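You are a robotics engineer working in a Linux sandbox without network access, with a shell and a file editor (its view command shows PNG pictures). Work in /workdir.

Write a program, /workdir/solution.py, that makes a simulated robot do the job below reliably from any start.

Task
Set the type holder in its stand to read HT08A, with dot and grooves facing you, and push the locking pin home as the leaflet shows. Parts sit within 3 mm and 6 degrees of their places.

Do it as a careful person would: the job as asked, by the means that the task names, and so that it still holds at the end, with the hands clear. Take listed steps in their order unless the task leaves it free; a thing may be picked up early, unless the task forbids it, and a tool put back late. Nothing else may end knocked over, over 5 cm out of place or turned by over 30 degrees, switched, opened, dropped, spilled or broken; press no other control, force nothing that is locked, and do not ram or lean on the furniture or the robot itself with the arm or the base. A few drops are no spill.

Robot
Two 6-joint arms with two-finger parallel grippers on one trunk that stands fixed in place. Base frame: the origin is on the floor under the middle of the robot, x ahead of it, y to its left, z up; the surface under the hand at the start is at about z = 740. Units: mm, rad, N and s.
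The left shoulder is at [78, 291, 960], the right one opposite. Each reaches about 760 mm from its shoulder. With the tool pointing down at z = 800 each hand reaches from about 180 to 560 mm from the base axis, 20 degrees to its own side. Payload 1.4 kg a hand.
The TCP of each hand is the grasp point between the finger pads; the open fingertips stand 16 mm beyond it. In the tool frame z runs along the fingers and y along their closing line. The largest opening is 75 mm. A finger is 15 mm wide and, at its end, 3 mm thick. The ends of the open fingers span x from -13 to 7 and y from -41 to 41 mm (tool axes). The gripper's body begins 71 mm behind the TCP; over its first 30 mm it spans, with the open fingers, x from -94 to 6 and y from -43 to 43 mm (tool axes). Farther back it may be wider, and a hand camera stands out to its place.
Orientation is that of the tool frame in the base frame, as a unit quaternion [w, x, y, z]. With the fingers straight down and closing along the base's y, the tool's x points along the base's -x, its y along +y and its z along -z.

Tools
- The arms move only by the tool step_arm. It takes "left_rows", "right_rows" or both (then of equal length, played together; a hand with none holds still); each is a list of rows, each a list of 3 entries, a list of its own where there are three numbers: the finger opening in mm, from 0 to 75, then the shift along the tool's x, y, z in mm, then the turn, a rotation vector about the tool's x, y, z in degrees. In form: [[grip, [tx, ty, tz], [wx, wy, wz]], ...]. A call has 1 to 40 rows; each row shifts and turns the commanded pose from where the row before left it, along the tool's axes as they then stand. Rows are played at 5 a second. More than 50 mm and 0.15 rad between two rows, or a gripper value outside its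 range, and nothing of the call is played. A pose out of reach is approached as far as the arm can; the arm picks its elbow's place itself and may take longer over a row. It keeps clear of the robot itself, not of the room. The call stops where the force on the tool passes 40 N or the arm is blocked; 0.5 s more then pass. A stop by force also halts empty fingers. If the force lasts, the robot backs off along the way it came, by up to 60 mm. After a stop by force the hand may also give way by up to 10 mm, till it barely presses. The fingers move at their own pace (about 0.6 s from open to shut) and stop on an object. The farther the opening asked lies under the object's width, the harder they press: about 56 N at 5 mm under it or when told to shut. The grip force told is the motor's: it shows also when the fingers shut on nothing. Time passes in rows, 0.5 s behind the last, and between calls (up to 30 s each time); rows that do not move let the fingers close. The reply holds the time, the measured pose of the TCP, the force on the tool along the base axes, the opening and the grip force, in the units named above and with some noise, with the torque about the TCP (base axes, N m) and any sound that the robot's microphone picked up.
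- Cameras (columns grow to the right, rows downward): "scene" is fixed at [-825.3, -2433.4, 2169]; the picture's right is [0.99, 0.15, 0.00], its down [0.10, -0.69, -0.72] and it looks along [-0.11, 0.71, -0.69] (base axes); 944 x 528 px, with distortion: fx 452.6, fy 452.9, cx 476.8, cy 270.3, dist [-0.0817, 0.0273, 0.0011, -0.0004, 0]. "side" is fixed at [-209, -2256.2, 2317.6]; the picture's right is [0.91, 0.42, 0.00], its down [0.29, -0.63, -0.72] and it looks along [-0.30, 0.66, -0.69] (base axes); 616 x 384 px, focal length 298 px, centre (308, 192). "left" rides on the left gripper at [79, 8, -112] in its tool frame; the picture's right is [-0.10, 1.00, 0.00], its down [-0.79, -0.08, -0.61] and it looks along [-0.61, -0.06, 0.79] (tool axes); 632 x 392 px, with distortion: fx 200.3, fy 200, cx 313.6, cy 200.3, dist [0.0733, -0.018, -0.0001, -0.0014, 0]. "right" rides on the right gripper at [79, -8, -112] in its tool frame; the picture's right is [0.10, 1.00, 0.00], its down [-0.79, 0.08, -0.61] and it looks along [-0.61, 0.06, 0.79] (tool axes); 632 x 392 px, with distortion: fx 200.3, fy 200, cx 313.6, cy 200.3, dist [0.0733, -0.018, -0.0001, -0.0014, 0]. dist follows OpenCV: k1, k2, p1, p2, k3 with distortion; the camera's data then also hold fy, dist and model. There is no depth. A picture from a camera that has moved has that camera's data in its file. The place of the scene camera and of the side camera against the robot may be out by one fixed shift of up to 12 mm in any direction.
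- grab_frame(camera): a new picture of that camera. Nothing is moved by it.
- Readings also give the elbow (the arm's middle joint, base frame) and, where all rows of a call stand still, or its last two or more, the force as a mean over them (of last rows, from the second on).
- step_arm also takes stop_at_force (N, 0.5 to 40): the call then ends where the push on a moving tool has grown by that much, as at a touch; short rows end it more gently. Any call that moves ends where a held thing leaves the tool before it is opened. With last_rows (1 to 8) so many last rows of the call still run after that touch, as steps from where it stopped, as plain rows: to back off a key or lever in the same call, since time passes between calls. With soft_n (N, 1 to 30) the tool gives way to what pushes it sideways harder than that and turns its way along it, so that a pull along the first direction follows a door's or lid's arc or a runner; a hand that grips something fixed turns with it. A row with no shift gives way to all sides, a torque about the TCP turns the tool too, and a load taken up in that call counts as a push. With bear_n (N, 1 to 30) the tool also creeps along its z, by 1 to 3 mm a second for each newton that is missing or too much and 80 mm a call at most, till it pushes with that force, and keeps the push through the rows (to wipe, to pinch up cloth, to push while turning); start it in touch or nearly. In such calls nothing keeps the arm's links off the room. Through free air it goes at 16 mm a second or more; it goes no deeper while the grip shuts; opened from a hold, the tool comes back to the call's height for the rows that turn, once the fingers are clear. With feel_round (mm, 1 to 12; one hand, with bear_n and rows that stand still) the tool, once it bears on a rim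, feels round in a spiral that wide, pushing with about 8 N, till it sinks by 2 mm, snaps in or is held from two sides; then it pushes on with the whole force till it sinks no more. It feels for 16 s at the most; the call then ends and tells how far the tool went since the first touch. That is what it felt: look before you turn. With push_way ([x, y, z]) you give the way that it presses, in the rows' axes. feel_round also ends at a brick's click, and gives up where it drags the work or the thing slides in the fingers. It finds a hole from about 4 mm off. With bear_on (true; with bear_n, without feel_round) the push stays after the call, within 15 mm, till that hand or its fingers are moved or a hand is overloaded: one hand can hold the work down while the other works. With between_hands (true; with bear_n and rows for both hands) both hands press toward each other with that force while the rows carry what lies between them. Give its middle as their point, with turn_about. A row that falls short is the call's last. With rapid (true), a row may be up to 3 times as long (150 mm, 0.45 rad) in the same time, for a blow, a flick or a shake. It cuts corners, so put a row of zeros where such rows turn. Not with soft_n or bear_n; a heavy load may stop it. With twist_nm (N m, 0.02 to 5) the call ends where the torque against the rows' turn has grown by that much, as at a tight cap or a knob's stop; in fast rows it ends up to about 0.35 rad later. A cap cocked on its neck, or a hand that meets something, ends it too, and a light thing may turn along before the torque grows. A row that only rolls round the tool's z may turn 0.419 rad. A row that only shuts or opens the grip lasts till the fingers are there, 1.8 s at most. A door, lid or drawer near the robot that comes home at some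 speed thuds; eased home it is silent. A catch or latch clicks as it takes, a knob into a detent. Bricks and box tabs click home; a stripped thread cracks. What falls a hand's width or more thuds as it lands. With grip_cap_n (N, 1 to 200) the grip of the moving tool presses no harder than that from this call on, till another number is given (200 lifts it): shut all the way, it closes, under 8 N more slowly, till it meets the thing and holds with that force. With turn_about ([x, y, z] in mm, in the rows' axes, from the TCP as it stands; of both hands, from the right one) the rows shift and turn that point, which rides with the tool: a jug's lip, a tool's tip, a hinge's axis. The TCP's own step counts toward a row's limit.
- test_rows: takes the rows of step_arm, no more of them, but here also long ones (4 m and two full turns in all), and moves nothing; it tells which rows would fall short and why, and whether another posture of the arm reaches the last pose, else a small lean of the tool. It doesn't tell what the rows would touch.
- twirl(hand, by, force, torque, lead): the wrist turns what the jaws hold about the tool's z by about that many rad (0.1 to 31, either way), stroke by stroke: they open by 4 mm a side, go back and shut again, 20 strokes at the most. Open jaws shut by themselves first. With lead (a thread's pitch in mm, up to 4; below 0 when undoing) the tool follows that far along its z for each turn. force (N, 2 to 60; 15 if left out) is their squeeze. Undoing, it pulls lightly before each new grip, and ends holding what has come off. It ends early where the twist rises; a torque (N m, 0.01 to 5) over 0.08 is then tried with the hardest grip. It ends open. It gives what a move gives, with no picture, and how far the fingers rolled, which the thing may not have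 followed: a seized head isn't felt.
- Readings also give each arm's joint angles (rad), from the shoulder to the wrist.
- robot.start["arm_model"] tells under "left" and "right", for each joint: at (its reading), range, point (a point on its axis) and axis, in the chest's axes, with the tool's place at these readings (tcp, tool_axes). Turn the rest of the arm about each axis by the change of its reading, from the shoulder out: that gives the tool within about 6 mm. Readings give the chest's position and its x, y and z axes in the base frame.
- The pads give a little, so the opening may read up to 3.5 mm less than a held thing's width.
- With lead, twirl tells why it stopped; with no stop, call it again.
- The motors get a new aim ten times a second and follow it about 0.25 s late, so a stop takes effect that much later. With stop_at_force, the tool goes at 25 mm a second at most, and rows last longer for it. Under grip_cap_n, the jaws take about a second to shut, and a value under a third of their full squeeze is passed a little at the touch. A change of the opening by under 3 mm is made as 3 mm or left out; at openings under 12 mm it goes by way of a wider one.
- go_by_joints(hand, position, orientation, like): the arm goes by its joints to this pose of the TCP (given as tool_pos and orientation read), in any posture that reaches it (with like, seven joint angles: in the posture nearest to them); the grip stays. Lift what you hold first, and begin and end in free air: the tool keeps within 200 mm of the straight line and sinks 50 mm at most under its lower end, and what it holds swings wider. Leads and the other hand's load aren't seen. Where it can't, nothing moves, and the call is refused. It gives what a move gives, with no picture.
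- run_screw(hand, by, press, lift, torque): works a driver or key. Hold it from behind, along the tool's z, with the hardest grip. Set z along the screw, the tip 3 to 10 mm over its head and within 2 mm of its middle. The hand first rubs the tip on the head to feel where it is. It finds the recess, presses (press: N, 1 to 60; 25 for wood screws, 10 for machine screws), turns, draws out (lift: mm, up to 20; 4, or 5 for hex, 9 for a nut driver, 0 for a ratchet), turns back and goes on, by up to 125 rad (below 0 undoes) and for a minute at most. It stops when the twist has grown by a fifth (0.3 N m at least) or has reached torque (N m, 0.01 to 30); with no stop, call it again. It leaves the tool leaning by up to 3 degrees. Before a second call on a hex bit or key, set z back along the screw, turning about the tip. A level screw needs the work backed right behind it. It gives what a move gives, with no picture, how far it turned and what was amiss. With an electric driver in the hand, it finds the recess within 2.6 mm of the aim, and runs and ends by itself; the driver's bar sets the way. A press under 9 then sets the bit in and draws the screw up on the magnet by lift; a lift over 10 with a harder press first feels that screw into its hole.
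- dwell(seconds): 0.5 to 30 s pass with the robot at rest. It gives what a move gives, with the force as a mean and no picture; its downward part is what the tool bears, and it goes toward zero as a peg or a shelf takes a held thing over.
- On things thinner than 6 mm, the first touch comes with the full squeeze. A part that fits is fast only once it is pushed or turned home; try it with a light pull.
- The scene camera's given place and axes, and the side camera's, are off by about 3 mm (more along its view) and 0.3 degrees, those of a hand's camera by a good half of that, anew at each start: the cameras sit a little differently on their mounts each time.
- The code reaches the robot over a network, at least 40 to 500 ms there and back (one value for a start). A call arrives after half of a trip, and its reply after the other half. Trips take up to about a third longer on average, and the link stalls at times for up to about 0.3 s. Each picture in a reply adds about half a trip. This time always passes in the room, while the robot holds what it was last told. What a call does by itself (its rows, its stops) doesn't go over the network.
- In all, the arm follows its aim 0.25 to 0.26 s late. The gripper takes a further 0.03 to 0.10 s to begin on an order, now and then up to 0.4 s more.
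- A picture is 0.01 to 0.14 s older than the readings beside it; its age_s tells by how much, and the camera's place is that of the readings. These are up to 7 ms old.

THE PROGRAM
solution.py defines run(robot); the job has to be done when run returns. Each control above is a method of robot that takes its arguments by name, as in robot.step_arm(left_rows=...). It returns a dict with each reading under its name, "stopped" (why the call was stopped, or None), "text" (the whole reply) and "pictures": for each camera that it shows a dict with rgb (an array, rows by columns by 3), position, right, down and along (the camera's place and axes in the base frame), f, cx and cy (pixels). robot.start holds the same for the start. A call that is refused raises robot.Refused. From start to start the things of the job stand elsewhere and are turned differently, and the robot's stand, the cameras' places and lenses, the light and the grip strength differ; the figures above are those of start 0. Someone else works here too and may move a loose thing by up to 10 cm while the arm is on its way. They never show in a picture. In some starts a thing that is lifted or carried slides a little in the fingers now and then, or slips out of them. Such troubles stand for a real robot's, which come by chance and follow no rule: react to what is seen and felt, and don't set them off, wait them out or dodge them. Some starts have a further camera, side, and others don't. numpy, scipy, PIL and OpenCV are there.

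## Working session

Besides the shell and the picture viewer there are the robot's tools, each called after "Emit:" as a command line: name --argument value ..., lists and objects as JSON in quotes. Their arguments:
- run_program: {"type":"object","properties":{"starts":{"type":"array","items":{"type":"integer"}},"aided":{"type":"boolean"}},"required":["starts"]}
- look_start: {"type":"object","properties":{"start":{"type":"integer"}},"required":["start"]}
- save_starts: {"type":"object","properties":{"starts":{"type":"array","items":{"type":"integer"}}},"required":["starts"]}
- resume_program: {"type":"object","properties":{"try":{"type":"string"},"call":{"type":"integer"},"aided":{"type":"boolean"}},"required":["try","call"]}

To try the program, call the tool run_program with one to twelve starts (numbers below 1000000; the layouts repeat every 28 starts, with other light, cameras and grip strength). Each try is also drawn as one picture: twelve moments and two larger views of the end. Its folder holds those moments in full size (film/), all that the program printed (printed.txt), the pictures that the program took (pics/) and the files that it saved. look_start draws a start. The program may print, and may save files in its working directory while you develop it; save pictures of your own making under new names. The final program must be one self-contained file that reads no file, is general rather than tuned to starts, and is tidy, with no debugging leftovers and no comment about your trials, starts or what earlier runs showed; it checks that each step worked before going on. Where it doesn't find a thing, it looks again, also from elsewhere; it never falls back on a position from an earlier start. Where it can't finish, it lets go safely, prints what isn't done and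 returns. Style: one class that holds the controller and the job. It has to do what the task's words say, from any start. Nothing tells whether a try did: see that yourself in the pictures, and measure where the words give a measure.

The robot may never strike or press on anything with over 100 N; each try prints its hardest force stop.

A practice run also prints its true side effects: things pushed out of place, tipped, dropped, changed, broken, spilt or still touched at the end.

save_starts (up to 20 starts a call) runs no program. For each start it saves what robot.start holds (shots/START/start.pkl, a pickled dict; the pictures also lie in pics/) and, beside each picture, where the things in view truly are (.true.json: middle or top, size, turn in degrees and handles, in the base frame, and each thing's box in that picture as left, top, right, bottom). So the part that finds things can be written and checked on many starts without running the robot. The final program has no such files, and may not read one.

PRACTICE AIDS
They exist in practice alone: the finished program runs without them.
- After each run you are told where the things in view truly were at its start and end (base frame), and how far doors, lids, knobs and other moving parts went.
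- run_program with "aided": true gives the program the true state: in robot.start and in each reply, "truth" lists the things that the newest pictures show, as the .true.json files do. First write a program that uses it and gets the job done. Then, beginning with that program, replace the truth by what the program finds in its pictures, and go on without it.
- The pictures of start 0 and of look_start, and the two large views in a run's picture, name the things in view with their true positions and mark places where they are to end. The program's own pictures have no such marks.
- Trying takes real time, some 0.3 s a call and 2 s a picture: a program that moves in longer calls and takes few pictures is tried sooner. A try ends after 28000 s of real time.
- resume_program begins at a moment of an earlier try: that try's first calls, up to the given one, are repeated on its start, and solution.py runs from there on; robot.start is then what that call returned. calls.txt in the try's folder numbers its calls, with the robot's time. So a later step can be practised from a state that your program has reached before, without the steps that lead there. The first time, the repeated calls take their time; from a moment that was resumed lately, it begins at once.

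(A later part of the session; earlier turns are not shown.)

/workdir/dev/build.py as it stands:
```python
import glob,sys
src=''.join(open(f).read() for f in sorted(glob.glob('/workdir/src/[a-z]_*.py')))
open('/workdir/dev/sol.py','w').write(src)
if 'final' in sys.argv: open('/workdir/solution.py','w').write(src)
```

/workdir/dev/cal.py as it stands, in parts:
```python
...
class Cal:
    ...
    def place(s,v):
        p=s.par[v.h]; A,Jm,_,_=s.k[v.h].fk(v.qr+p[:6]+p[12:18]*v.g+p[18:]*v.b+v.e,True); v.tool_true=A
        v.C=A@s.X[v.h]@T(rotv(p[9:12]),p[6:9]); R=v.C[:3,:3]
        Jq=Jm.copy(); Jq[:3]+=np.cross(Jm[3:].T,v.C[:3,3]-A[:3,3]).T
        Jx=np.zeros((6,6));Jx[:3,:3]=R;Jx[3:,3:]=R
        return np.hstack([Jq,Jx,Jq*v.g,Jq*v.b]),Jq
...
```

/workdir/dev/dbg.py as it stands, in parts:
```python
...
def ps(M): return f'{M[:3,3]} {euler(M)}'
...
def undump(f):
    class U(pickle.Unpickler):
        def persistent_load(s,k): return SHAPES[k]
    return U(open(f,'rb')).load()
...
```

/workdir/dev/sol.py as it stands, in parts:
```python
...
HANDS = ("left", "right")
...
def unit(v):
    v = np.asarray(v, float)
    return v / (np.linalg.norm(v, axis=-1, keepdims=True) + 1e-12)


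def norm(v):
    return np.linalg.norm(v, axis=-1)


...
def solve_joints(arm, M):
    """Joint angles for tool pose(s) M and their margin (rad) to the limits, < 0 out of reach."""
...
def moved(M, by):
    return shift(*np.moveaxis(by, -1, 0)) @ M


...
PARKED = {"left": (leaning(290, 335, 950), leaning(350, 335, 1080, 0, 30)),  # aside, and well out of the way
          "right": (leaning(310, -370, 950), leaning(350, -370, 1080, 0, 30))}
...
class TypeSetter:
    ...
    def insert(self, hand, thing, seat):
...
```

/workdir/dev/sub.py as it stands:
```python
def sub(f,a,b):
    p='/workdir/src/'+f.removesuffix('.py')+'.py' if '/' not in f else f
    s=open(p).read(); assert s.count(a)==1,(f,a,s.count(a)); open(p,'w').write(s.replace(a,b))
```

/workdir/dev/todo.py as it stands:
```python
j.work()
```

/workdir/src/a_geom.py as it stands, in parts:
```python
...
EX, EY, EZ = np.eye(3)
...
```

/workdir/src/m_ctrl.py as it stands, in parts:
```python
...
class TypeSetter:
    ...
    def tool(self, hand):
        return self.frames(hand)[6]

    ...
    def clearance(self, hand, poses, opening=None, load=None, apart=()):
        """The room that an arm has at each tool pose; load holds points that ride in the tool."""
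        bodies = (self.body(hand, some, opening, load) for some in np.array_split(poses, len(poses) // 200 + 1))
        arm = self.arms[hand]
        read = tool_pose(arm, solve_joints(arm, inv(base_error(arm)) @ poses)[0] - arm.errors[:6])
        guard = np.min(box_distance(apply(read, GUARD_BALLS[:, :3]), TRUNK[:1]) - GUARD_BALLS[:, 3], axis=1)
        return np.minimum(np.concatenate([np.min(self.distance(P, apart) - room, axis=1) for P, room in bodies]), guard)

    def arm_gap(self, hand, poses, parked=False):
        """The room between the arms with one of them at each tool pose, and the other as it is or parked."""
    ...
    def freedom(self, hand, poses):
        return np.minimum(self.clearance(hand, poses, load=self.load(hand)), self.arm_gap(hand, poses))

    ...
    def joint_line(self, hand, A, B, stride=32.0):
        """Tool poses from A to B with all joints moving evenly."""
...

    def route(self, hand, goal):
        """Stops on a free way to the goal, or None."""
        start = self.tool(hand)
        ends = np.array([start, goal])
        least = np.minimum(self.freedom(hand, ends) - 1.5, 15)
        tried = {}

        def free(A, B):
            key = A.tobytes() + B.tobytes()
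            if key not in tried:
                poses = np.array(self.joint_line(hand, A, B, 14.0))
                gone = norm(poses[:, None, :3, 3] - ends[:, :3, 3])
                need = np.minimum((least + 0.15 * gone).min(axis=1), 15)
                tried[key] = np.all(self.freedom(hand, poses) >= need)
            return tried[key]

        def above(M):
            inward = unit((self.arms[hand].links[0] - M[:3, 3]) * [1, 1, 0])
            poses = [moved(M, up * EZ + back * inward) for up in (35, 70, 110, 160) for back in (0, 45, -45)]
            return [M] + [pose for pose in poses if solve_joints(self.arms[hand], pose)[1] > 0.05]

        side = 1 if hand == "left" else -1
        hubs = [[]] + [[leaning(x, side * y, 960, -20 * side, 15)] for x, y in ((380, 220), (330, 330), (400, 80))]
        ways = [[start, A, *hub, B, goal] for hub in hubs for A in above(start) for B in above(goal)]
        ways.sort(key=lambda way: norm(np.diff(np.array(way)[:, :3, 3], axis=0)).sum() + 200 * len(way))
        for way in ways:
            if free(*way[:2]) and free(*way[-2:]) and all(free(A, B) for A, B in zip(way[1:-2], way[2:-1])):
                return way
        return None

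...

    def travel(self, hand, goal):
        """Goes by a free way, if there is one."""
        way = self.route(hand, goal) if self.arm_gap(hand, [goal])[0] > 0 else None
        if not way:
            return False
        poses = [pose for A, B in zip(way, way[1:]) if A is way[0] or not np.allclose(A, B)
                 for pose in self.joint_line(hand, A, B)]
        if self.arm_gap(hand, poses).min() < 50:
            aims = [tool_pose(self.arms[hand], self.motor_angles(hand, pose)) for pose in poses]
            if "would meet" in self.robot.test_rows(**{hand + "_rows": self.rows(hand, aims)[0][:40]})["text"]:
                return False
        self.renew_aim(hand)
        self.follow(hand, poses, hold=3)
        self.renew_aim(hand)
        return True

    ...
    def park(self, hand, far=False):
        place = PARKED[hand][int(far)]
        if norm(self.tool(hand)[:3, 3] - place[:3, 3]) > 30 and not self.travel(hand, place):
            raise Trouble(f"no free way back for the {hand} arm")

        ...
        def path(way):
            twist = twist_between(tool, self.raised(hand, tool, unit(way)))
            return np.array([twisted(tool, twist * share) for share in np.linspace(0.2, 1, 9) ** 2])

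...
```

```bash
cd /workdir && cat src/q_job.py
```

```text
    # ------------------------------------------------------------ handling

    def check_place(self, hand, thing, reach):
        """Makes sure that a part still lies about where it was; gives its pose by the arm's reckoning."""
        view, before = self.look(hand), thing.pose
        refit(thing, [view], spread((2, 2, 0.4), (0.4, 0.4, 3)), across_view(view, before[:3, 3], reach) * [1, 1, 0],
              self.others(thing), reaches=(3, 2, 1.5, 1.5), wobble=0.2)
        if thing.samples < 25:
            thing.pose = before
        elif thing.agreement < 0.33 or norm(thing.pose[:3, 3] - before[:3, 3]) > reach + 2:
            thing.pose = before
            self.lose(thing)
            raise Trouble(f"the {title(thing.name)} is not where it was")
        return view.reckoned @ inv(view.pose) @ thing.pose

    def grasp(self, thing, step):
        hand, arm = step.hand, self.arms[step.hand]
        tool = askew(thing.pose @ step.grasp, step.skew)
        way = way_up(tool)
        self.move(hand, self.raised(hand, tool, way), [tool])
        tool = askew(self.check_place(hand, thing, 9) @ step.grasp, step.skew)
        arm.grip = step.opening
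        self.straight(hand, moved(tool, 28 * way), 14)
        tool = askew(self.check_place(hand, thing, 4) @ step.grasp, step.skew)
        self.straight(hand, moved(tool, 3 * way), 6)
        self.settle(hand, moved(tool, 3 * way))
        landed = self.touch_down(hand, tool, way, spaced(0, thing.shape.sink, 1.8)[1:], 1.6)
        if landed and thing.shape is PIN:  # a leaning hand lands on one fingertip, and gets lower when nearly shut
            self.relax(hand)
            self.set_grip(hand, span(PIN, step.grasp) + 7)
            landed = self.touch_down(hand, tool, way, [PIN.sink], 1.6)
        if landed:
            self.relax(hand)
        self.set_grip(hand, 0)
        arm.held, arm.stops, thing.grip, thing.lifted = thing, 0, inv(step.grasp), True
        self.check_hold(hand)

    def check_hold(self, hand):
        thing = self.arms[hand].held
        if not -3.5 < self.opening(hand) - span(thing.shape, inv(thing.grip)) < 1.5:
            self.arms[hand].held = None
            self.lose(thing)
            raise Trouble(f"the {title(thing.name)} is not in the grip")

    def lose(self, thing):
        if self.parts.get(thing.name) is thing or thing.lifted:
            self.last_seen[thing.name if thing.sure else None] = thing.pose[:3, 3]
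        self.forget(thing)

    def side_view(self, hand, points, way):
        """The other hand's picture of some points, about along a way; if it can be, with a held pin over bare table."""
        def liking(sights):
            beyond = shaft - sights[:, None] * ((shaft[:, 2] - TABLE) / np.maximum(sights[:, 2:], 0.1))[..., None]
            return abs(sights @ way) + 0.2 * np.sum(self.table_room(beyond, thing) > 5, axis=1)

        thing, other = self.arms[hand].held, other_hand(hand)
        shaft = apply(thing.pose, ROUND_SHAFT[norm(apply(thing.grip, ROUND_SHAFT) - PAD * EZ) > 25])
        view = thing.shape is PIN and self.look_at(other, [*points, *shaft], liking)
        return view or self.look_at(other, points, lambda sights: abs(sights @ way))

    def two_views(self, hand, points, axis, anchored):
        """This hand's picture, and so many from the other hand that the points show from two sides of an axis."""
        held, views, eyes = [arm.held for arm in self.arms.values() if arm.held], [], []
        end_on = anchored and self.arms[hand].held.shape is PIN  # then this hand's picture tells little
        for k in range(3):
            across = unit(np.cross(axis, eyes[-1] if eyes else EZ))
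            view = self.side_view(hand, points, across) if k else self.look(hand)
            if view is None:
                break
            view.trusted = not anchored or anchor(view, self.fixed, self.others(*self.fixed) + held)
            views.append(view)
            if view.trusted and in_sight(view, np.array(points), ()).any() and (k or not end_on):
                eyes.append(unit(view.pose[:3, 3] - np.mean(points, axis=0)))
            if len(eyes) == 2:
                break
        return views

    def measure_grip(self, hand, points, axis, anchored, again=False):
        """Finds how the part sits in the hand; gives its pose in the tool as the arm reckons it."""
        thing = self.arms[hand].held
        self.check_hold(hand)
        views, others, shape = self.two_views(hand, points, axis, anchored), self.others(), detailed(thing)
        tool, blind = views[0].pose @ inv(true_mount(self.arms[hand])), not views[0].trusted and len(views) > 2
        views, side_views = views[blind:], views[1:]

        def fitted(pose, move, turn, *rounds):
            seen = sighting(shape, pose)
            for reaches in rounds:
                refit(seen, views, spread(3 if blind else move, turn, tool), others=others, reaches=reaches,
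                      wobble=0.3 if anchored else 0.8)
            return seen

        slid = thing.shape.slides @ thing.grip
        slid = tool @ slid[box_distance(apply(inv(slid), [PAD * EZ])[:, 0], shape.boxes) < 7]
        scored = fit_for(shape, side_views) + side_views if shape is PIN else views
        poses = distinct(slid, edge_score(shape.sketch, slid, scored, 1), 10, shape.boxes[-1], 5)
        fits = [fitted(pose, (3, 0.7, 3), (0.7, 4, 0.7), (4, 3, 2, 2, 1.5), (2, 1.5, 1.5))
                for pose in [tool @ thing.grip, *poses]]
        if again:
            fits[0] = fitted(tool @ thing.grip, (1, 0.5, 1), (0.5, 1, 0.5), (2, 2, 1.5, 1.5))
        merits = np.array([fit.agreement for fit in fits]) * (shape is not PIN or bool(side_views))
        if shape is PIN:  # its pitch doesn't show to the hand's own camera
            merits += 2 * edge_score(shape.sketch, np.array([fit.pose for fit in fits]), scored, 1)
        merits[0] += 0.16 if again else 0.05
        best = fits[merits.argmax()]
        thing.pose, thing.agreement = best.pose, best.agreement
        thing.grip = inv(tool) @ best.pose
        return inv(self.tool(hand)) @ best.pose

    def let_go(self, hand):
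        arm = self.arms[hand]
        thing, arm.held = arm.held, None
        self.relax(hand)
        self.set_grip(hand, span(thing.shape, inv(thing.grip)) + 9)
        self.rise(hand)
        self.set_grip(hand, 75)

    def set_down(self, hand, thing, rest):
        self.move(hand, self.raised(hand, rest @ inv(thing.grip)), [rest @ inv(thing.grip)])
        self.check_hold(hand)
        self.straight(hand, shift(z=25) @ rest @ inv(thing.grip), 12)
        tool = rest @ inv(self.measure_grip(hand, [apply(thing.pose, thing.shape.centre) - 10 * EZ], EZ, False))
        if not self.access(hand, thing, rest, inv(thing.grip)[None], held=True)[0][0] < np.inf:
            return self.rise(hand)
        self.straight(hand, shift(z=3) @ tool, 6)
        self.settle(hand, shift(z=3) @ tool)
        self.touch_down(hand, tool, EZ, range(2, 20, 3), 2)
        self.let_go(hand)
        thing.pose = rest
        self.rested.append((thing.name, rest))

    def lay_down(self, hand):
        """Lays what a hand holds on an open place, however it sits in the grip."""
        thing, load = self.arms[hand].held, self.load(hand)
        places, prices = self.open_places(thing)
        tools = (places[:, None] @ OUTLOOKS).reshape(-1, 4, 4)
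        tools = shift(z=TABLE + 2 - apply(tools, np.vstack([HAND_CORNERS, load]))[..., 2].min(axis=1)) @ tools
        heights = apply(tools @ thing.grip, [thing.shape.centre])[:, 0, 2]
        ups = np.array([rest[2, :3] for rest, _ in thing.shape.rests])
        upright = np.max((tools @ thing.grip)[:, 2, :3] @ ups.T, axis=1)
        costs = self.effort(hand, tools) + heights / 3 - 9 * upright + np.repeat(prices, len(OUTLOOKS))
        some = np.argsort(costs)[:300]
        tool = tools[some[np.argmin(costs[some] + crowding(self.clearance(hand, tools[some], load=load)))]]
        with self.risking(hand, tool):
            self.move(hand, self.raised(hand, tool), [tool])
            self.straight(hand, tool, 5)
            self.let_go(hand)
        self.lose(thing)

    def lead_in(self, hand, thing, seat, grip):
        """Leans the part into the hole's mouth, rubs it to the far wall, sets it upright and lowers it.

        Gives whether it went in."""
        def tool(height, aside=0.0, lean=0.0):
            return seat_pose(seat, height, aside, lean) @ inv(grip)

        def lead(*stops):
            """A stop holds the rows to it, height, aside, lean, press, sideways force and that force's turn."""
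            rows = np.vstack([np.linspace(a[1:], b[1:], b[0] + 1)[1:] for a, b in zip(stops, stops[1:])])
            forces = rows[:, 4:5] * (rz(rows[:, 5])[:, :3, :3] @ unit(seat.low)) - np.outer(rows[:, 3], EZ)
            point = apply(grip @ seat.foot, seat.low)
            self.follow(hand, [tool(*row[:3]) for row in rows], forces @ seat.hole[:3, :3].T, point)
            return apply(inv(seat.hole) @ self.tool(hand), point) - seat.low

        arm, bias, lean, press, slide = self.arms[hand], -seat.bias, seat.lean, seat.press, seat.slide
        self.straight(hand, tool(3, bias, lean), 2)
        self.settle(hand, tool(3, bias, lean), 0.7)
        landed = (-2, bias, lean, press, 0, 0)
        rim = lead((0, 3, bias, lean, 0, 0, 0), (4, *landed), (1, *landed))[2] - 1
        arm.goal = solve_joints(arm, tool(rim, bias, lean))[0]
        rubbing = [(3, rim, 0, lean, seat.keep, slide, turn) for turn in (0, 50, -50, 50, -50, 0)]
        upright, entered = (8, rim - 3, 0, 0, press, slide / 2, 0), (3, -11, 0, 0, press, slide / 4, 0)
        lead((0, rim, bias, lean, seat.keep, 0, 0), *rubbing)
        at = lead(rubbing[-1], upright)
        if at[2] > -2 or norm(at[:2]) > 7 or lead(upright, entered)[2] > -6.5:
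            return False
        depths = np.linspace(seat.least, seat.depth, 9)
        room = self.clearance(hand, np.array([seat_pose(seat, -depth) for depth in depths]) @ inv(thing.grip))
        depth = depths[np.flatnonzero(np.r_[room[1:] < 1.5, True])[0]]
        push = seat.push if depth == seat.depth else press
        lead(entered, (int(depth / 4), -depth, 0, 0, press, 0, 0), (3, -depth, 0, 0, push, 0, 0))
        return True

    def find_bore(self, hand, seat, grip):
        """Pokes round the bore's mouth with the pin's tip; gives the grip as it is then seen in the bore, or None."""
        for down, aside in PROBES[sum(name == "pin" for name, _ in self.misses) % len(PROBES)]:
            outside, inside = (seat.hole @ shift(down, aside, height) @ inv(grip @ seat.foot) for height in (4, -19))
            self.straight(hand, outside, 6)
            self.settle(hand, outside, 1.4, (grip @ seat.foot)[:3, 3])
            self.straight(hand, inside, 3, hold=3)
            if (inv(seat.hole) @ self.tool(hand) @ grip @ seat.foot)[2, 3] < -11:
                grip = self.measure_grip(hand, apply(seat.hole, np.outer((3, 12), EZ)), seat.hole[:3, 2], True)
                return grip if in_bore(inv(seat.hole) @ self.arms[hand].held.pose @ seat.foot, 6, 5) else None
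            self.straight(hand, outside, 6)
        return None

    def drive(self, hand, seat, grip):
        """Pushes the pin along the bore and firmly home. Where it sticks, its tip is swung round."""
        def tip():
            return inv(seat.hole) @ self.tool(hand) @ grip @ seat.foot

        def push(depths, force, swings=np.eye(4)):
            poses = mouth @ swings @ shift(z=-np.array(depths)) @ inv(grip @ seat.foot)
            self.follow(hand, poses, -force * seat.hole[:3, 2], grip[:3, 3])

        depth, forces = -tip()[2, 3], [7, 5, 3]
        mouth = seat.hole @ shift(*apply(tip(), depth * EZ)[:2])
        while depth < seat.depth and forces:
            depths = spaced(depth, min(depth + 16, seat.depth + 2), 4)[1:]
            push(depths, 0)
            depth = depths[-1]
            if -tip()[2, 3] < min(depth - 4, seat.depth - 8):
                push([2 - tip()[2, 3]], forces.pop(), SWINGS)
                depth = -tip()[2, 3]
        for _ in range(3):
            for force in np.linspace(0, seat.push, 4)[1:]:
                push([depth], force)
            if -tip()[2, 3] < depth + 2 or depth > seat.depth + 8:
                break
            depth = -tip()[2, 3]

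    def insert(self, hand, thing, seat):
        axis, mouth, grip = seat.hole[:3, 2], seat.hole[:3, 3], thing.grip

        def tool(height, aside=0.0, lean=seat.lean):
            return seat_pose(seat, height, aside, lean) @ inv(grip)

        self.move(hand, self.raised(hand, tool(seat.hover, 2)), [tool(0), tool(-seat.least, 0, 0)])
        for height, aside in ((seat.hover, 2), (6, -seat.bias / 2)):
            self.check_hold(hand)
            self.straight(hand, tool(height, aside), 8)
            grip = self.measure_grip(hand, [mouth + 2 * axis, apply(thing.pose @ seat.foot, -EZ)], axis, True,
                                     height < seat.hover)
            if not self.seating(hand, thing, seat, inv(thing.grip)[None], True)[0] < np.inf:
                return self.rise(hand)
        self.give_way(hand, [tool(0), tool(-seat.least - 30, 0, 0), shift(z=50) @ tool(-seat.least, 0, 0)])
        entered = False
        try:
            if thing.shape is PIN:
                seen = self.find_bore(hand, seat, grip)
                entered, grip = seen is not None, grip if seen is None else seen
            else:
                entered = self.lead_in(hand, thing, seat, grip)
        finally:
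            if not entered:
                self.straight(hand, tool(seat.hover), 6)
        if not entered:
            self.misses.append((thing.name, seat.index))
            raise Trouble(f"the {title(thing.name)} didn't go in")
        self.finish(hand, thing, seat, grip)

    def finish(self, hand, thing, seat, grip):
        """Takes a part that has entered its seat home, lets go of it and checks it."""
        try:
            if thing.shape is PIN:
                self.give_way(hand, [seat_pose(seat, -share * seat.depth) @ inv(grip) for share in (0.5, 1.2)])
                self.drive(hand, seat, grip)
        except Trouble as trouble:
            print(trouble)
        finally:
            self.let_go(hand)
        self.check_seat(thing, seat, [self.look(hand)])

    def check_seat(self, thing, seat, views):
        """Measures from the front how far a part stands out of its seat. If it is home, it counts as fixed."""
        axis, home, others = seat.hole[:3, 2], seat_pose(seat, -seat.depth), self.others(thing)
        thing.pose, heights = home, np.outer(np.arange(-1, seat.depth + 3, 0.7), axis)
        for side in (0, -0.6, 0.6):
            front = self.look_from([seat.hole[:3, 3] + 8 * axis], unit(self.stand.pose[:3, :3] @ [side, -1, 0.7]))
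            views = views + [front] * bool(front)
            seen = [view for view in views if anchor(view, self.fixed, self.others(*self.fixed))]
            thing.pose = home
            refit(thing, seen, spread((0.7, 0.7, 4), 1.2, seat.hole), heights, others, reaches=(2, 2, 1.5, 1.5),
                  wobble=0.3)
            proud = (thing.pose[:3, 3] - home[:3, 3]) @ axis
            if thing.agreement > 0.36 and proud < 1.5:
                break
        if thing.agreement < 0.36:
            self.lose(thing)
            raise Trouble(f"the {title(thing.name)} isn't seen in its place")
        if thing.shape is TYPE:
            read = sighting(TYPE, thing.pose)
            read_type(read, sum(read_view(view, thing.pose, others) for view in seen), others)
            if read.sure and (read.name != thing.name or angle_between(read.pose, home) > 45):
                self.forget(thing)
                self.things.append(read)
                self.enrol(read)
                raise Trouble(f"the slot for {thing.name} reads wrong")
        if proud > 1.8:
            raise Trouble(f"the {title(thing.name)} isn't home")
        self.fixed.append(thing)

    # ------------------------------------------------------------ the job

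    def seats(self, name):
        seats = holder_seats(self.stand.pose)
        if name != "holder":
            holder = self.parts["holder"].pose if self.done("holder") else seat_pose(seats[0], -seats[0].depth)
            seats = pin_seats(holder) if name == "pin" else type_seats(holder, WORD.index(name))
        for index, seat in enumerate(seats):
            seat.index, seat.cost = index, seat.cost + self.misses.count((name, index))
        return seats

    def best_plan(self, thing, seats, only):
        """The plan for a part; one with a skew grip if there is none, or if grips have failed here."""
        step, bearer = self.plan(thing, seats, only, 0), self.holding(thing)
        failures = sum(norm(tool[:3, 3] - thing.pose[:3, 3]) < thing.shape.reach + 15 for _, tool in self.failures)
        if bearer or only == "seat" or step and failures < 2:
            return step
        return self.plan(thing, seats, only, 12)

    def carry(self, thing, seats, only=None):
        """One carry of a part: to its seat or to an open place, as the plan has it. Gives whether there was a way."""
        step = self.best_plan(thing, seats, only)
        if step is None and (self.holding(thing) or only != "seat" and self.shifted.count(thing.name) < 4):
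            self.shifted.append(thing.name)
            step = self.best_plan(thing, (), "rest")
        if step:
            self.perform(thing, step, only == "seat")
        return bool(step)

    def perform(self, thing, step, entered):
        if not self.holding(thing):
            with self.risking(step.hand, askew(thing.pose @ step.grasp, step.skew)):
                self.grasp(thing, step)
                if entered:
                    return self.finish(step.hand, thing, step.seat, thing.grip)
                self.rise(step.hand)
                self.check_hold(step.hand)
        if step.seat:
            with self.risking(step.hand, seat_pose(step.seat, -step.seat.least) @ step.grasp):
                self.insert(step.hand, thing, step.seat)
        elif step.rest is None:
            self.lay_down(step.hand)
        else:
            with self.risking(step.hand, step.rest @ step.grasp):
                self.set_down(step.hand, thing, step.rest)

    @contextmanager
    def risking(self, hand, tool):
        """If a step fails, later plans shun its tool pose."""
        self.failures.append((hand, tool))
        yield
        self.failures.pop()

    def put_aside(self, thing):
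        return self.carry(thing, self.seats(thing.name) if thing.sure and thing.name in ORDER else (), "rest")

    def make_room(self, part, boxes, pose, gap):
        """Puts aside the nearest other loose part within a gap of some boxes; gives whether there was one."""
        things = [thing for thing in self.others(part, *self.fixed) if thing.name in ORDER]
        gaps = [box_distance(apply(inv(pose) @ thing.pose, thing.shape.skin), boxes).min() for thing in things]
        for i in np.argsort(gaps):
            if gaps[i] < gap and self.shifted.count(things[i].name) < 4:
                self.shifted.append(things[i].name)
                if self.put_aside(things[i]):
                    return True
        return False

    def done(self, name):
        return self.parts.get(name) in self.fixed

    def unread(self):
        known = [part for part in self.parts.values() if part.sure]
        return [thing for thing in self.others(*known) if thing.shape is TYPE]

    def find(self, name):
        """One more effort to find a part: where it was last seen, among unread types, or all over the table."""
        shape = {"holder": HOLDER, "pin": PIN}.get(name, TYPE)
        unread = self.unread() if shape is TYPE else []
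        fresh = [thing for thing in unread if not thing.inspected]
        spares_known = set(LETTERS) - set(WORD) <= {part.name for part in self.parts.values() if part.sure}
        loose = [thing for thing in unread if spares_known or thing.pose[2, 3] < TABLE + 19]
        if name in self.last_seen or None in self.last_seen:
            point = self.last_seen.pop(name if name in self.last_seen else None)
            self.search(shape, self.look_round(point), self.area & (norm(COLUMNS - point[:2]) < 190))
        elif fresh:
            self.inspect(max(fresh, key=lambda thing: (thing.name in WORD, merit(thing))))
        elif loose:
            thing = max(loose, key=merit)
            thing.inspected = False
            self.carry(thing, self.seats(name), "rest")
        else:
            self.surveys.append(name)
            count = self.surveys.count(name)
            self.search(shape, self.survey((10 + 8 * count) * (-1) ** count), dilate(self.area, 8 * count - 7) > 0)
            if name not in self.parts and count % 2:
                self.search(shape, self.look_round(self.stand.pose[:3, 3]), self.area)
            for thing in self.others(*self.fixed) if name not in self.parts and count == 2 else ():
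                if thing.shape is shape is TYPE and thing.name in WORD:  # it may have been misread
                    thing.sure, thing.inspected, thing.tally = False, False, 0

    def advance(self, name):
        """The next thing to be done for a part."""
        thing, seats = self.parts.get(name), self.seats(name)
        for arm in self.arms.values():
            if arm.held:
                return self.carry(thing, seats) if arm.held is thing else self.put_aside(arm.held)
        if thing is None:
            return self.find(name)
        if not thing.sure and not self.inspect(thing):
            if self.parts.get(name) is not thing:
                return None
            only = "rest"
        else:
            boxes, gap = (HOLDER.hiding, 38) if name == "holder" else (thing.shape.boxes, 8)
            if self.make_room(thing, boxes, seat_pose(seats[0], -seats[0].depth), gap):
                return None
            only = "seat" if name == "pin" and in_bore(inv(seats[0].hole) @ thing.pose @ seats[0].foot, 0, 10) else None
        if not self.carry(thing, seats, only) and not self.make_room(thing, thing.shape.boxes, thing.pose, 90):
            self.lose(thing)
            raise Trouble(f"no way to grip the {title(name)}")

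    def recover(self):
        """Brings both hands up clear, open unless they still hold a part that isn't caught fast."""
        for hand, arm in self.arms.items():
            if arm.held and arm.stops > 1:
                thing, arm.held = arm.held, None
                self.lose(thing)
            try:
                if arm.held:
                    self.check_hold(hand)
                    self.rise(hand)
            except Trouble as trouble:
                print(trouble)
            if not arm.held and arm.grip < 75:
                self.set_grip(hand, max(arm.grip, 24, self.opening(hand) + 9))
                self.rise(hand)
                self.set_grip(hand, 75)

    def attempt(self, action, *arguments):
        """Does an action; after a mishap it tells of it and gets the hands clear."""
        try:
            return action(*arguments)
        except Exception as mishap:
            print(mishap)
            if action != self.recover:
                self.attempt(self.recover)

    def work(self):
        self.attempt(self.take_stock)
        for name in ORDER if self.room else ():
            for _ in range(60):
                if not self.done(name) and (name in self.parts or self.surveys.count(name) < 6):
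                    self.attempt(self.advance, name)
            if not self.done(name):
                break
        for hand, arm in self.arms.items():
            for _ in range(2):
                if arm.held:
                    self.attempt(self.put_aside, arm.held)
            self.attempt(self.park, hand)
        missing = [title(name) for name in ORDER if not self.done(name)]
        print("Not in place: " + ", ".join(missing) if missing else f"The holder reads {WORD} and is locked.")


def run(robot):
    TypeSetter(robot).work()
```

```bash
cd /workdir && cat > dev/tmp1.py <<'E'
from dbg import *
import exp
from exp import X
j,a=undump('runs/123_start106/271_oneview.pkl')
for h in HANDS: print(h,ps(j.tool(h)),np.degrees(j.arms[h].q))
h='right'
t=j.tool(h)
print('clear',j.clearance(h,t[None]),'gap',j.arm_gap(h,[t]))
for far in (0,1):
    P=PARKED[h][far]
    print(far,j.clearance(h,P[None]),j.arm_gap(h,[P]))
    w=j.route(h,P)
    print(None if w is None else [ps(x) for x in w])
    poses=np.array(j.joint_line(h,t,P,14.))
    print(j.clearance(h,poses)); print(j.arm_gap(h,poses))
E
python3 dev/tmp1.py; sed -n 1,110p src/n_find.py; grep -n "26[5-9] \|27[0-9] " runs/123_start106/calls.txt | cut -c1-200 | head -20
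```

```text
left [542.81   4.22 871.34] [-162.62  -14.6   -96.96] [ -24.54   48.12   53.74   53.9     8.44 -110.29]
right [475.   -96.03 820.15] [-155.8    30.1   -41.06] [  18.06   38.77   79.18   49.6   -38.56 -109.84]
clear [24.22] gap [16.59]
0 [73.23] [248.75]
None
[22.44 14.76  9.19  8.8  12.04 15.49 19.62 25.98 31.93 38.14 42.46 45.87 49.07 52.54 46.9  41.14 35.54 29.29 22.71 18.17 17.2  17.98 20.42 24.34 29.06 33.87 38.65 44.5  51.15 58.33 65.87
 73.06 74.27 74.9  75.34 75.9  76.69 77.65 78.7  79.87 81.24 82.8  84.54 86.44 88.36 87.42 84.04 81.1  78.61 76.49 74.7  73.23]
[ 15.17  14.48  14.5   15.19  16.9   19.82  23.55  27.95  32.9   38.3   44.09  50.19  56.57  63.19  70.02  77.05  83.88  90.51  97.29 104.18 106.98 109.66 112.56 115.69 119.03 122.58 126.32
 130.25 134.35 138.63 143.07 147.67 152.41 157.29 162.31 167.46 172.73 178.11 183.6  189.2  194.9  200.69 206.57 212.54 217.34 221.56 225.87 230.27 234.76 239.33 244.   248.75]
1 [116.84] [285.29]
None
[ 23.93  21.03  20.13  23.21  28.69  34.57  40.66  47.64  55.41  63.79  71.91  71.04  70.25  69.57  69.05  68.8   68.79  69.09  69.62  70.    70.    70.    70.    70.01  70.13  70.53  71.27
  72.33  73.68  75.34  76.94  78.19  79.6   81.33  83.34  85.55  88.01  90.77  93.8   97.12 100.68 104.25 107.79 111.49 114.93 115.21 115.4  115.84 116.5  116.77 116.84]
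[ 11.22   6.77   3.65   2.09   2.85   6.02  10.94  16.98  23.74  31.01  38.66  46.61  54.82  63.26  71.88  80.69  86.9   90.85  95.14  99.72 104.56 109.65 114.96 120.45 126.12 131.94 137.9
 143.99 150.22 156.61 163.14 169.67 176.14 182.72 189.15 194.58 200.12 205.76 211.5  217.33 223.24 229.22 235.26 241.37 247.54 253.76 260.02 266.33 272.68 279.   285.29]

    # ------------------------------------------------------------ looking

    def look_at(self, hand, points, liking, reach=(175, 215, 270, 330, 400)):
        """A picture of the points from the free place whose line of sight is liked best, or None."""
        arm, points, here = self.arms[hand], np.array(points), self.tool(hand)
        targets = apply(arm.mount, (np.array(reach)[:, None, None] * SIGHTS).reshape(-1, 3))
        poses = (shift(*points.mean(axis=0)) @ OUTLOOKS[:, None] @ shift(*-targets.T)).reshape(-1, 4, 4)
        poses = np.concatenate([[here], poses[solve_joints(arm, poses)[1] > 0.12]])
        sights = (poses @ arm.mount)[:, :3, 3] - points.mean(axis=0)
        merits = (liking(unit(sights)) - np.maximum(norm(sights), reach[0]) / 700 - angle_between(poses, here) / 1500
                  - norm(poses[:, :3, 3] - here[:3, 3]) / 4000 + 0.1 * (np.arange(len(poses)) == 0))
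        order, tried = np.argsort(-merits), 0
        things = [thing for thing in self.others()
                  if box_distance(apply(inv(thing.pose), points), thing.shape.boxes).min() > 0]
        for some in np.array_split(order, len(order) // 60 + 1):
            for i in some[(self.clearance(hand, poses[some]) > 18) & (self.arm_gap(hand, poses[some]) > 33)]:
                view = Record(lens=arm.lens, pose=poses[i] @ true_mount(arm))
                view.clear = erode(self.clear_pixels(hand, view), 9)
                ray = points.mean(axis=0) + np.outer(np.arange(25, 150, 5), unit(sights[i]))
                barred = self.room and room_distance(self.room, ray).min() <= 0
                if in_sight(view, points, things).all() and not barred:
                    if i == 0 or self.travel(hand, poses[i]):
                        return self.look(hand)
                    tried += 1
                    if tried > 3:
                        return None
        return None

    def look_from(self, points, direction, reach=(175, 215, 270)):
        """A picture of the points from about this direction, by the free hand that is better placed."""
        middle, free = np.mean(points, axis=0), [hand for hand in HANDS if not self.arms[hand].held]

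        def nearest_sight(hand):
            arm = self.arms[hand]
            poses = shift(*middle) @ OUTLOOKS @ shift(*-apply(arm.mount, reach[0] * EZ))
            sights = unit((poses @ arm.mount)[:, :3, 3] - middle) @ direction
            return np.max(sights * (solve_joints(arm, poses)[1] > 0.12)) - norm(self.tool(hand)[:3, 3] - middle) / 4000

        for hand in sorted(free, key=nearest_sight, reverse=True):
            other = other_hand(hand)
            if other in free and norm(self.tool(other)[:2, 3] - middle[:2]) < 250:
                self.travel(other, PARKED[other][0])
            view = self.look_at(hand, points, lambda sights: 2 * sights @ direction, reach)
            if view:
                return view
        return None

    def look_round(self, point, count=6):
        """Pictures of a place and its surroundings from all sides."""
        point = np.r_[point[:2], TABLE + 45]
        views = [self.look_from([point], unit([np.cos(angle), np.sin(angle), 1.1 + 0.7 * (k % 2)]), (230, 270))
                 for k, angle in enumerate(np.linspace(0, 2 * np.pi, count, endpoint=False))]
        return [view for view in views if view]

    def survey(self, turn=0):
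        """Pictures of the whole table from both hands."""
        views = []
        for hand in HANDS[::-1]:
            self.park(other_hand(hand))
            for k, place in enumerate(SURVEY[hand]):
                poses = shift(y=(0, -25, -50)) @ leaning(*place) @ rz(turn)  # farther and farther from the wall
                q, margins = solve_joints(self.arms[hand], poses)
                free = (margins > 0.03) & (self.clearance(hand, poses) > 5)
                if free.any() and self.travel(hand, poses[free.argmax()]):
                    self.follow(hand, [tool_pose(self.arms[hand], q[free.argmax()] + NUDGES[k % 8])], hold=1)
                    views.append(self.look(hand))
        return views

    def calibrate(self, views):
        for hand, arm in self.arms.items():
            own = [view for view in views if view.hand == hand]
            arm.hue = table_hue(own)
            for view in own:
                mark_table(view, arm.hue)
        for reach, cell, sigma, step in ((16, 3, 5, 16), (8, 1.5, 1.5, 28), (4, 1.2, 0.7, 24)):
            adjust_errors(self.arms, views, match_table(views, reach, cell, step), sigma)
        for arm in self.arms.values():
            arm.masks, arm.limits = {}, arm.limits + arm.errors[:6, None]
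        self.table = table_map(views)

    # ------------------------------------------------------------ finding things

    def take_stock(self):
        """Calibrates the arms, finds the stand and the parts, and maps what else is on the table."""
        views = self.survey()
        self.calibrate(views)
        for turn in (20, -20, None):
            solid, extent = hull(vote(views))
            self.stand = find_fixture(STAND, views, solid, extent, 25)
            if self.stand and self.stand.agreement > 0.4:
                break
            if turn is None:
                raise Trouble("the stand isn't found")
            views = views[::2] + self.survey(turn)
        self.things, self.fixed = [self.stand], [self.stand]
        self.area = extent & (COLUMNS[..., 1] > self.stand.pose[1, 3] - 330)
        for shape, name in ((TYPE_BLOCK, None), (HOLDER, "holder"), (HOLDER_BLOCK, None), (PIN, "pin"), (TYPE, "type")):
            if name:
                self.search(shape, views, self.area)
            else:
                block = find_fixture(shape, views, solid, self.area, 45, self.things)
                self.things += [block] if block and block.agreement > 0.4 else []
        self.room = map_room(views, self.things, self.stand)

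    def search(self, shape, views, area):
        """Looks in pictures for parts of a shape and takes note of those that show well."""
        known = self.others()
        votes = vote(views, [thing for thing in known if thing.shape is TYPE], known if shape is TYPE else ())
        if shape is TYPE:
265:265 534.3 s step_arm
266:266 534.4 s grab_frame
267:267 534.9 s test_rows
268:268 541.3 s step_arm
269:269 541.5 s grab_frame
270:270 544.0 s step_arm
271:271 544.1 s grab_frame
272:272 549.1 s step_arm
273:273 552.4 s test_rows
274:274 558.6 s step_arm
275:275 560.3 s step_arm
276:276 561.7 s step_arm
277:277 561.8 s grab_frame
278:278 562.4 s test_rows
279:279 568.9 s step_arm
```

```bash
cd /workdir && python3 - <<'E'
import sys
sys.path.insert(0,'dev')
from sub import sub
sub('src/m_ctrl.py','''            poses = [moved(M, up * EZ + back * inward) for up in (35, 70, 110, 160) for back in (0, 45, -45)]
''','''            asides = (0 * inward, 45 * inward, -45 * inward, 45 * side * EY)
            poses = [moved(M, up * EZ + aside) for up in (35, 70, 110, 160) for aside in asides]
''')
E
grep -n "EY" src/a_geom.py | head -3; python3 dev/build.py; cat > dev/tmp1.py <<'E'
from dbg import *
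import exp
from exp import X
for f in (271,282,293):
  j,a=undump(f'runs/123_start106/{f}_oneview.pkl')
  h='right'
  t=j.tool(h)
  print('clear',j.clearance(h,t[None]),'gap',j.arm_gap(h,[t]))
  for far in (0,1):
    P=PARKED[h][far]; t0=time.time()
    w=j.route(h,P)
    print(None if w is None else [ps(x) for x in w],time.time()-t0)
E
python3 dev/tmp1.py
```

```text
16:EX, EY, EZ = np.eye(3)
clear [24.22] gap [16.59]
None 0.38045454025268555
None 0.3941028118133545
clear [24.95] gap [13.35]
None 0.3836696147918701
None 0.4053072929382324
clear [25.06] gap [12.13]
None 0.3866896629333496
None 0.37699198722839355
```

```bash
cd /workdir && cat > dev/tmp1.py <<'E'
from dbg import *
import exp
from exp import X
for f in (271,):
  j,a=undump(f'runs/123_start106/{f}_oneview.pkl')
  h='right'
  t=j.tool(h)
  inward = unit((j.arms[h].links[0] - t[:3, 3]) * [1, 1, 0])
  for d in (35*EZ,35*EZ+45*inward,35*EZ-45*inward,35*EZ-45*EY,45*inward,-45*EY,70*EZ-45*EY):
    P=moved(t,d)
    poses=np.array(j.joint_line(h,t,P,14.))
    print(d,solve_joints(j.arms[h],P)[1],j.clearance(h,poses),j.arm_gap(h,poses))
  print(j.arms[h].limits*57.3)
E
python3 dev/tmp1.py
```

```text
[ 0.  0. 35.] 0.13875565995968442 [30.11 36.2  44.37] [ 6.26 -2.32 -6.2 ]
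[-40.39 -19.85  35.  ] 0.11679723589888047 [27.13 24.23 23.96 26.05 30.85] [14.5  15.59 19.56 25.63 29.85]
[40.39 19.85 35.  ] 0.1564343533949768 [25.19 29.46 35.65 43.08 51.3 ] [  6.68  -0.86  -6.28 -11.9  -17.71]
[  0. -45.  35.] 0.006637499754547083 [22.41 20.12 22.33 28.   34.81] [11.83  7.14  4.84  8.2  15.54]
[-40.39 -19.85   0.  ] 0.11679723589888047 [21.42 13.85  4.59 -2.42] [21.77 28.55 36.51 45.4 ]
[ -0. -45.  -0.] 0.006637499754547083 [17.14 11.25  6.19  3.17] [18.79 21.17 25.1  31.31]
[  0. -45.  70.] 0.006637499754547083 [25.07 26.36 31.19 38.68 47.83 57.72 67.91] [ 8.52  0.68 -5.7  -2.77  4.87  8.55 13.13]
[[-148.05  172.98]
 [ -86.97  119.05]
 [  14.2   161.15]
 [ -70.4   105.62]
 [ -87.06   88.96]
 [-119.81  116.21]]
```

```bash
cd /workdir && python3 - <<'E'
import sys
sys.path.insert(0,'dev')
from sub import sub
f='src/m_ctrl.py'
sub(f,'''            asides = (0 * inward, 45 * inward, -45 * inward, 45 * side * EY)
            poses = [moved(M, up * EZ + aside) for up in (35, 70, 110, 160) for aside in asides]
''','''            poses = [moved(M, up * EZ + back * inward) for up in (35, 70, 110, 160) for back in (0, 45, -45)]
''')
sub(f,'''    def route(self, hand, goal):
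        """Stops on a free way to the goal, or None."""''','''    def route(self, hand, goal, margin):
        """Stops on a way to the goal that keeps a margin free (less near its ends), or None."""''')
sub(f,'''least = np.minimum(self.freedom(hand, ends) - 1.5, 15)''','''least = np.minimum(self.freedom(hand, ends) - 1.5, margin)''')
sub(f,'''need = np.minimum((least + 0.15 * gone).min(axis=1), 15)''','''need = np.minimum((least + 0.15 * gone).min(axis=1), margin)''')
sub(f,'''    def travel(self, hand, goal):
        """Goes by a free way, if there is one."""
        way = self.route(hand, goal) if''','''    def travel(self, hand, goal, margin=15):
        """Goes by a free way, if there is one."""
        way = self.route(hand, goal, margin) if''')
sub(f,'''        if norm(self.tool(hand)[:3, 3] - place[:3, 3]) > 30 and not self.travel(hand, place):
''','''        away = norm(self.tool(hand)[:3, 3] - place[:3, 3]) > 30
        if away and not self.travel(hand, place) and not self.travel(hand, place, 10):
''')
E
grep -n "route(" src/*.py dev/exp.py; python3 dev/build.py; cat > dev/tmp1.py <<'E'
from dbg import *
import exp
from exp import X
for f in (271,282,293):
  j,a=undump(f'runs/123_start106/{f}_oneview.pkl')
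  h='right'
  t=j.tool(h)
  print('clear',j.clearance(h,t[None]),'gap',j.arm_gap(h,[t]))
  for far in (0,1):
    P=PARKED[h][far]; t0=time.time()
    w=j.route(h,P,10)
    print(None if w is None else [ps(x) for x in w],time.time()-t0)
E
python3 dev/tmp1.py
```

```text
src/m_ctrl.py:180:    def route(self, hand, goal, margin):
src/m_ctrl.py:301:        way = self.route(hand, goal, margin) if self.arm_gap(hand, [goal])[0] > 0 else None
clear [24.22] gap [16.59]
['[475.   -96.03 820.15] [-155.8    30.1   -41.06]', '[ 434.61 -115.88  855.15] [-155.8    30.1   -41.06]', '[ 310. -370.  950.] [180.   0. 180.]', '[ 310. -370.  950.] [180.   0. 180.]'] 0.093841552734375
['[475.   -96.03 820.15] [-155.8    30.1   -41.06]', '[ 434.61 -115.88  855.15] [-155.8    30.1   -41.06]', '[ 350. -370. 1080.] [180.  30. 180.]', '[ 350. -370. 1080.] [180.  30. 180.]'] 0.0974118709564209
clear [24.95] gap [13.35]
['[476.53 -95.4  822.37] [-155.58   30.14  -41.15]', '[476.53 -95.4  822.37] [-155.58   30.14  -41.15]', '[ 310. -370.  950.] [180.   0. 180.]', '[ 310. -370.  950.] [180.   0. 180.]'] 0.07513427734375
['[476.53 -95.4  822.37] [-155.58   30.14  -41.15]', '[ 436.14 -115.24  857.37] [-155.58   30.14  -41.15]', '[ 350. -370. 1080.] [180.  30. 180.]', '[ 350. -370. 1080.] [180.  30. 180.]'] 0.10138821601867676
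clear [25.06] gap [12.13]
['[477.76 -95.15 823.09] [-155.64   29.96  -41.2 ]', '[477.76 -95.15 823.09] [-155.64   29.96  -41.2 ]', '[ 310. -370.  950.] [180.   0. 180.]', '[ 310. -370.  950.] [180.   0. 180.]'] 0.07634162902832031
['[477.76 -95.15 823.09] [-155.64   29.96  -41.2 ]', '[ 437.36 -114.96  858.09] [-155.64   29.96  -41.2 ]', '[ 350. -370. 1080.] [180.  30. 180.]', '[ 350. -370. 1080.] [180.  30. 180.]'] 0.0906839370727539
```

Emit:
run_program --starts '[118,122,127,134]'

```text
start 118: the program ran to its end; ended at 1104 s after 547 calls; force stops 0; side effects: none; picture: runs/124_start118/film.png
truly, at the start (base frame, mm): type holder middle [499.0, 287.0, 773.0], turned -123.0 degrees; figure eight type middle [327.0, -25.0, 761.0], turned -159.0 degrees; letter a type middle [433.0, 144.0, 747.0], turned -177.0 degrees; letter h type middle [201.0, -5.0, 761.0], turned 40.0 degrees; figure zero type middle [380.0, -48.0, 761.0], turned 103.0 degrees; letter t type middle [520.0, -16.0, 761.0], turned 25.0 degrees; locking pin middle [369.0, 150.0, 745.0], turned 78.0 degrees; letter v type middle [267.0, 169.0, 767.0], turned -90.0 degrees; letter m type middle [313.0, 123.0, 767.0], turned -90.0 degrees; letter x type middle [267.0, 77.0, 767.0], turned -90.0 degrees; type block middle [290.0, 100.0, 748.0], turned -90.0 degrees; pin rest middle [300.0, -95.0, 752.0], turned -90.0 degrees; holder block middle [507.0, 223.0, 759.0], turned -96.0 degrees; medium collet middle [265.0, -265.0, 760.0], turned -90.0 degrees; chuck body middle [355.0, -268.0, 779.0], turned -90.0 degrees; chuck body middle [425.0, -268.0, 779.0], turned -90.0 degrees
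truly, at the end (base frame, mm): type holder middle [420.0, 51.0, 784.0], turned -91.0 degrees; figure eight type middle [420.0, 34.0, 818.0], turned -91.0 degrees; letter a type middle [419.0, 17.0, 818.0], turned -92.0 degrees; letter h type middle [420.0, 85.0, 818.0], turned -91.0 degrees; figure zero type middle [420.0, 51.0, 818.0], turned -91.0 degrees; letter t type middle [420.0, 68.0, 818.0], turned -91.0 degrees; locking pin middle [413.0, 39.0, 805.0], turned -91.0 degrees; large collet middle [265.0, -395.0, 760.0], turned -90.0 degrees; small collet middle [265.0, -330.0, 760.0], turned -90.0 degrees; chuck body middle [355.0, -268.0, 779.0], turned -90.0 degrees; medium collet middle [265.0, -265.0, 760.0], turned -90.0 degrees; knurled nut middle [270.0, -475.0, 752.0], turned -90.0 degrees; chuck body middle [425.0, -268.0, 779.0], turned -90.0 degrees; letter v type middle [267.0, 169.0, 767.0], turned -90.0 degrees; chuck block middle [425.0, -268.0, 755.0], turned -90.0 degrees; chuck body middle [495.0, -268.0, 779.0], turned -90.0 degrees

start 122: the program ran to its end; ended at 1002 s after 449 calls; force stops 0; side effects: none; picture: runs/124_start122/film.png
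truly, at the start (base frame, mm): type holder middle [490.0, 65.0, 773.0], turned -157.0 degrees; figure eight type middle [198.0, -28.0, 761.0], turned -60.0 degrees; letter a type middle [515.0, 204.0, 761.0], turned 20.0 degrees; letter h type middle [349.0, -209.0, 761.0], turned 57.0 degrees; figure zero type middle [417.0, -139.0, 761.0], turned -155.0 degrees; letter t type middle [231.0, -49.0, 761.0], turned 0.0 degrees; locking pin middle [358.0, 90.0, 759.0], turned -178.0 degrees; letter x type middle [293.0, 129.0, 767.0], turned -88.0 degrees; letter m type middle [337.0, 177.0, 767.0], turned -88.0 degrees; letter v type middle [289.0, 221.0, 767.0], turned -88.0 degrees; type block middle [315.0, 153.0, 748.0], turned -88.0 degrees; holder block middle [450.0, 200.0, 759.0], turned -90.0 degrees; pin rest middle [300.0, -95.0, 752.0], turned -90.0 degrees; medium collet middle [265.0, -265.0, 760.0], turned -90.0 degrees; chuck body middle [355.0, -268.0, 779.0], turned -90.0 degrees; chuck body middle [425.0, -268.0, 779.0], turned -90.0 degrees
truly, at the end (base frame, mm): type holder middle [420.0, 51.0, 784.0], turned -90.0 degrees; figure eight type middle [419.0, 34.0, 818.0], turned -90.0 degrees; letter a type middle [419.0, 17.0, 818.0], turned -90.0 degrees; letter h type middle [420.0, 85.0, 818.0], turned -90.0 degrees; figure zero type middle [419.0, 50.0, 818.0], turned -91.0 degrees; letter t type middle [420.0, 68.0, 818.0], turned -90.0 degrees; locking pin middle [412.0, 40.0, 805.0], turned -90.0 degrees; large collet middle [265.0, -395.0, 760.0], turned -90.0 degrees; small collet middle [265.0, -330.0, 760.0], turned -90.0 degrees; chuck body middle [355.0, -268.0, 779.0], turned -90.0 degrees; medium collet middle [265.0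, -265.0, 760.0], turned -90.0 degrees; knurled nut middle [270.0, -475.0, 752.0], turned -90.0 degrees; chuck body middle [425.0, -268.0, 779.0], turned -90.0 degrees; letter m type middle [337.0, 177.0, 767.0], turned -88.0 degrees; chuck block middle [425.0, -268.0, 755.0], turned -90.0 degrees; type block middle [315.0, 153.0, 748.0], turned -88.0 degrees

start 127: the program ran to its end; ended at 934 s after 427 calls; force stops 0; side effects: none; picture: runs/124_start127/film.png
truly, at the start (base frame, mm): type holder middle [504.0, 127.0, 773.0], turned -47.0 degrees; figure eight type middle [319.0, -182.0, 761.0], turned 61.0 degrees; letter a type middle [254.0, -167.0, 761.0], turned 120.0 degrees; letter h type middle [262.0, -95.0, 761.0], turned -25.0 degrees; figure zero type middle [396.0, -42.0, 761.0], turned 158.0 degrees; letter t type middle [369.0, 165.0, 761.0], turned 137.0 degrees; locking pin middle [283.0, -5.0, 745.0], turned 66.0 degrees; letter m type middle [304.0, 163.0, 767.0], turned -82.0 degrees; letter x type middle [264.0, 111.0, 767.0], turned -82.0 degrees; letter v type middle [252.0, 202.0, 767.0], turned -82.0 degrees; type block middle [284.0, 137.0, 748.0], turned -82.0 degrees; chuck body middle [355.0, -268.0, 779.0], turned -90.0 degrees; medium collet middle [265.0, -265.0, 760.0], turned -90.0 degrees; pin rest middle [319.0, -55.0, 752.0], turned -82.0 degrees; chuck body middle [425.0, -268.0, 779.0], turned -90.0 degrees; holder block middle [450.0, 200.0, 759.0], turned -90.0 degrees
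truly, at the end (base frame, mm): type holder middle [420.0, 51.0, 784.0], turned -90.0 degrees; figure eight type middle [420.0, 33.0, 818.0], turned -90.0 degrees; letter a type middle [420.0, 16.0, 818.0], turned -90.0 degrees; letter h type middle [420.0, 84.0, 818.0], turned -90.0 degrees; figure zero type middle [420.0, 50.0, 818.0], turned -90.0 degrees; letter t type middle [419.0, 67.0, 818.0], turned -90.0 degrees; locking pin middle [413.0, 39.0, 805.0], turned -90.0 degrees; large collet middle [265.0, -395.0, 760.0], turned -90.0 degrees; small collet middle [265.0, -330.0, 760.0], turned -90.0 degrees; chuck body middle [355.0, -268.0, 779.0], turned -90.0 degrees; medium collet middle [265.0, -265.0, 760.0], turned -90.0 degrees; knurled nut middle [270.0, -475.0, 752.0], turned -90.0 degrees; chuck body middle [425.0, -268.0, 779.0], turned -90.0 degrees; chuck block middle [425.0, -268.0, 755.0], turned -90.0 degrees; chuck body middle [495.0, -268.0, 779.0], turned -90.0 degrees; type block middle [284.0, 138.0, 748.0], turned -82.0 degrees

start 134: the program ran to its end; ended at 822 s after 403 calls; force stops 1, the hardest at 43 N; side effects: none; picture: runs/124_start134/film.png
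truly, at the start (base frame, mm): type holder middle [620.0, -70.0, 773.0], turned 158.0 degrees; figure eight type middle [351.0, 26.0, 761.0], turned -129.0 degrees; letter a type middle [534.0, 254.0, 761.0], turned 73.0 degrees; letter h type middle [522.0, 191.0, 761.0], turned 168.0 degrees; figure zero type middle [370.0, 234.0, 761.0], turned 74.0 degrees; letter t type middle [337.0, -76.0, 761.0], turned -41.0 degrees; locking pin middle [426.0, -77.0, 745.0], turned -96.0 degrees; letter v type middle [417.0, 169.0, 767.0], turned -90.0 degrees; letter x type middle [417.0, 77.0, 767.0], turned -90.0 degrees; pin rest middle [396.0, -67.0, 752.0], turned -92.0 degrees; letter m type middle [463.0, 123.0, 767.0], turned -90.0 degrees; type block middle [440.0, 100.0, 748.0], turned -90.0 degrees; medium collet middle [415.0, -265.0, 760.0], turned -90.0 degrees; chuck body middle [505.0, -268.0, 779.0], turned -90.0 degrees; small collet middle [415.0, -330.0, 760.0], turned -90.0 degrees; holder block middle [600.0, 200.0, 759.0], turned -90.0 degrees
truly, at the end (base frame, mm): type holder middle [570.0, 50.0, 784.0], turned -91.0 degrees; figure eight type middle [570.0, 33.0, 818.0], turned -91.0 degrees; letter a type middle [570.0, 17.0, 818.0], turned -92.0 degrees; letter h type middle [570.0, 85.0, 818.0], turned -91.0 degrees; figure zero type middle [570.0, 50.0, 818.0], turned -91.0 degrees; letter t type middle [570.0, 68.0, 818.0], turned -91.0 degrees; locking pin middle [563.0, 39.0, 805.0], turned -91.0 degrees; large collet middle [415.0, -395.0, 760.0], turned -90.0 degrees; small collet middle [415.0, -330.0, 760.0], turned -90.0 degrees; medium collet middle [415.0, -265.0, 760.0], turned -90.0 degrees; knurled nut middle [420.0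, -475.0, 752.0], turned -90.0 degrees; chuck body middle [505.0, -268.0, 779.0], turned -90.0 degrees; letter v type middle [417.0, 169.0, 767.0], turned -90.0 degrees; chuck body middle [575.0, -268.0, 779.0], turned -90.0 degrees; letter m type middle [463.0, 123.0, 767.0], turned -90.0 degrees; chuck block middle [575.0, -268.0, 755.0], turned -90.0 degrees
```

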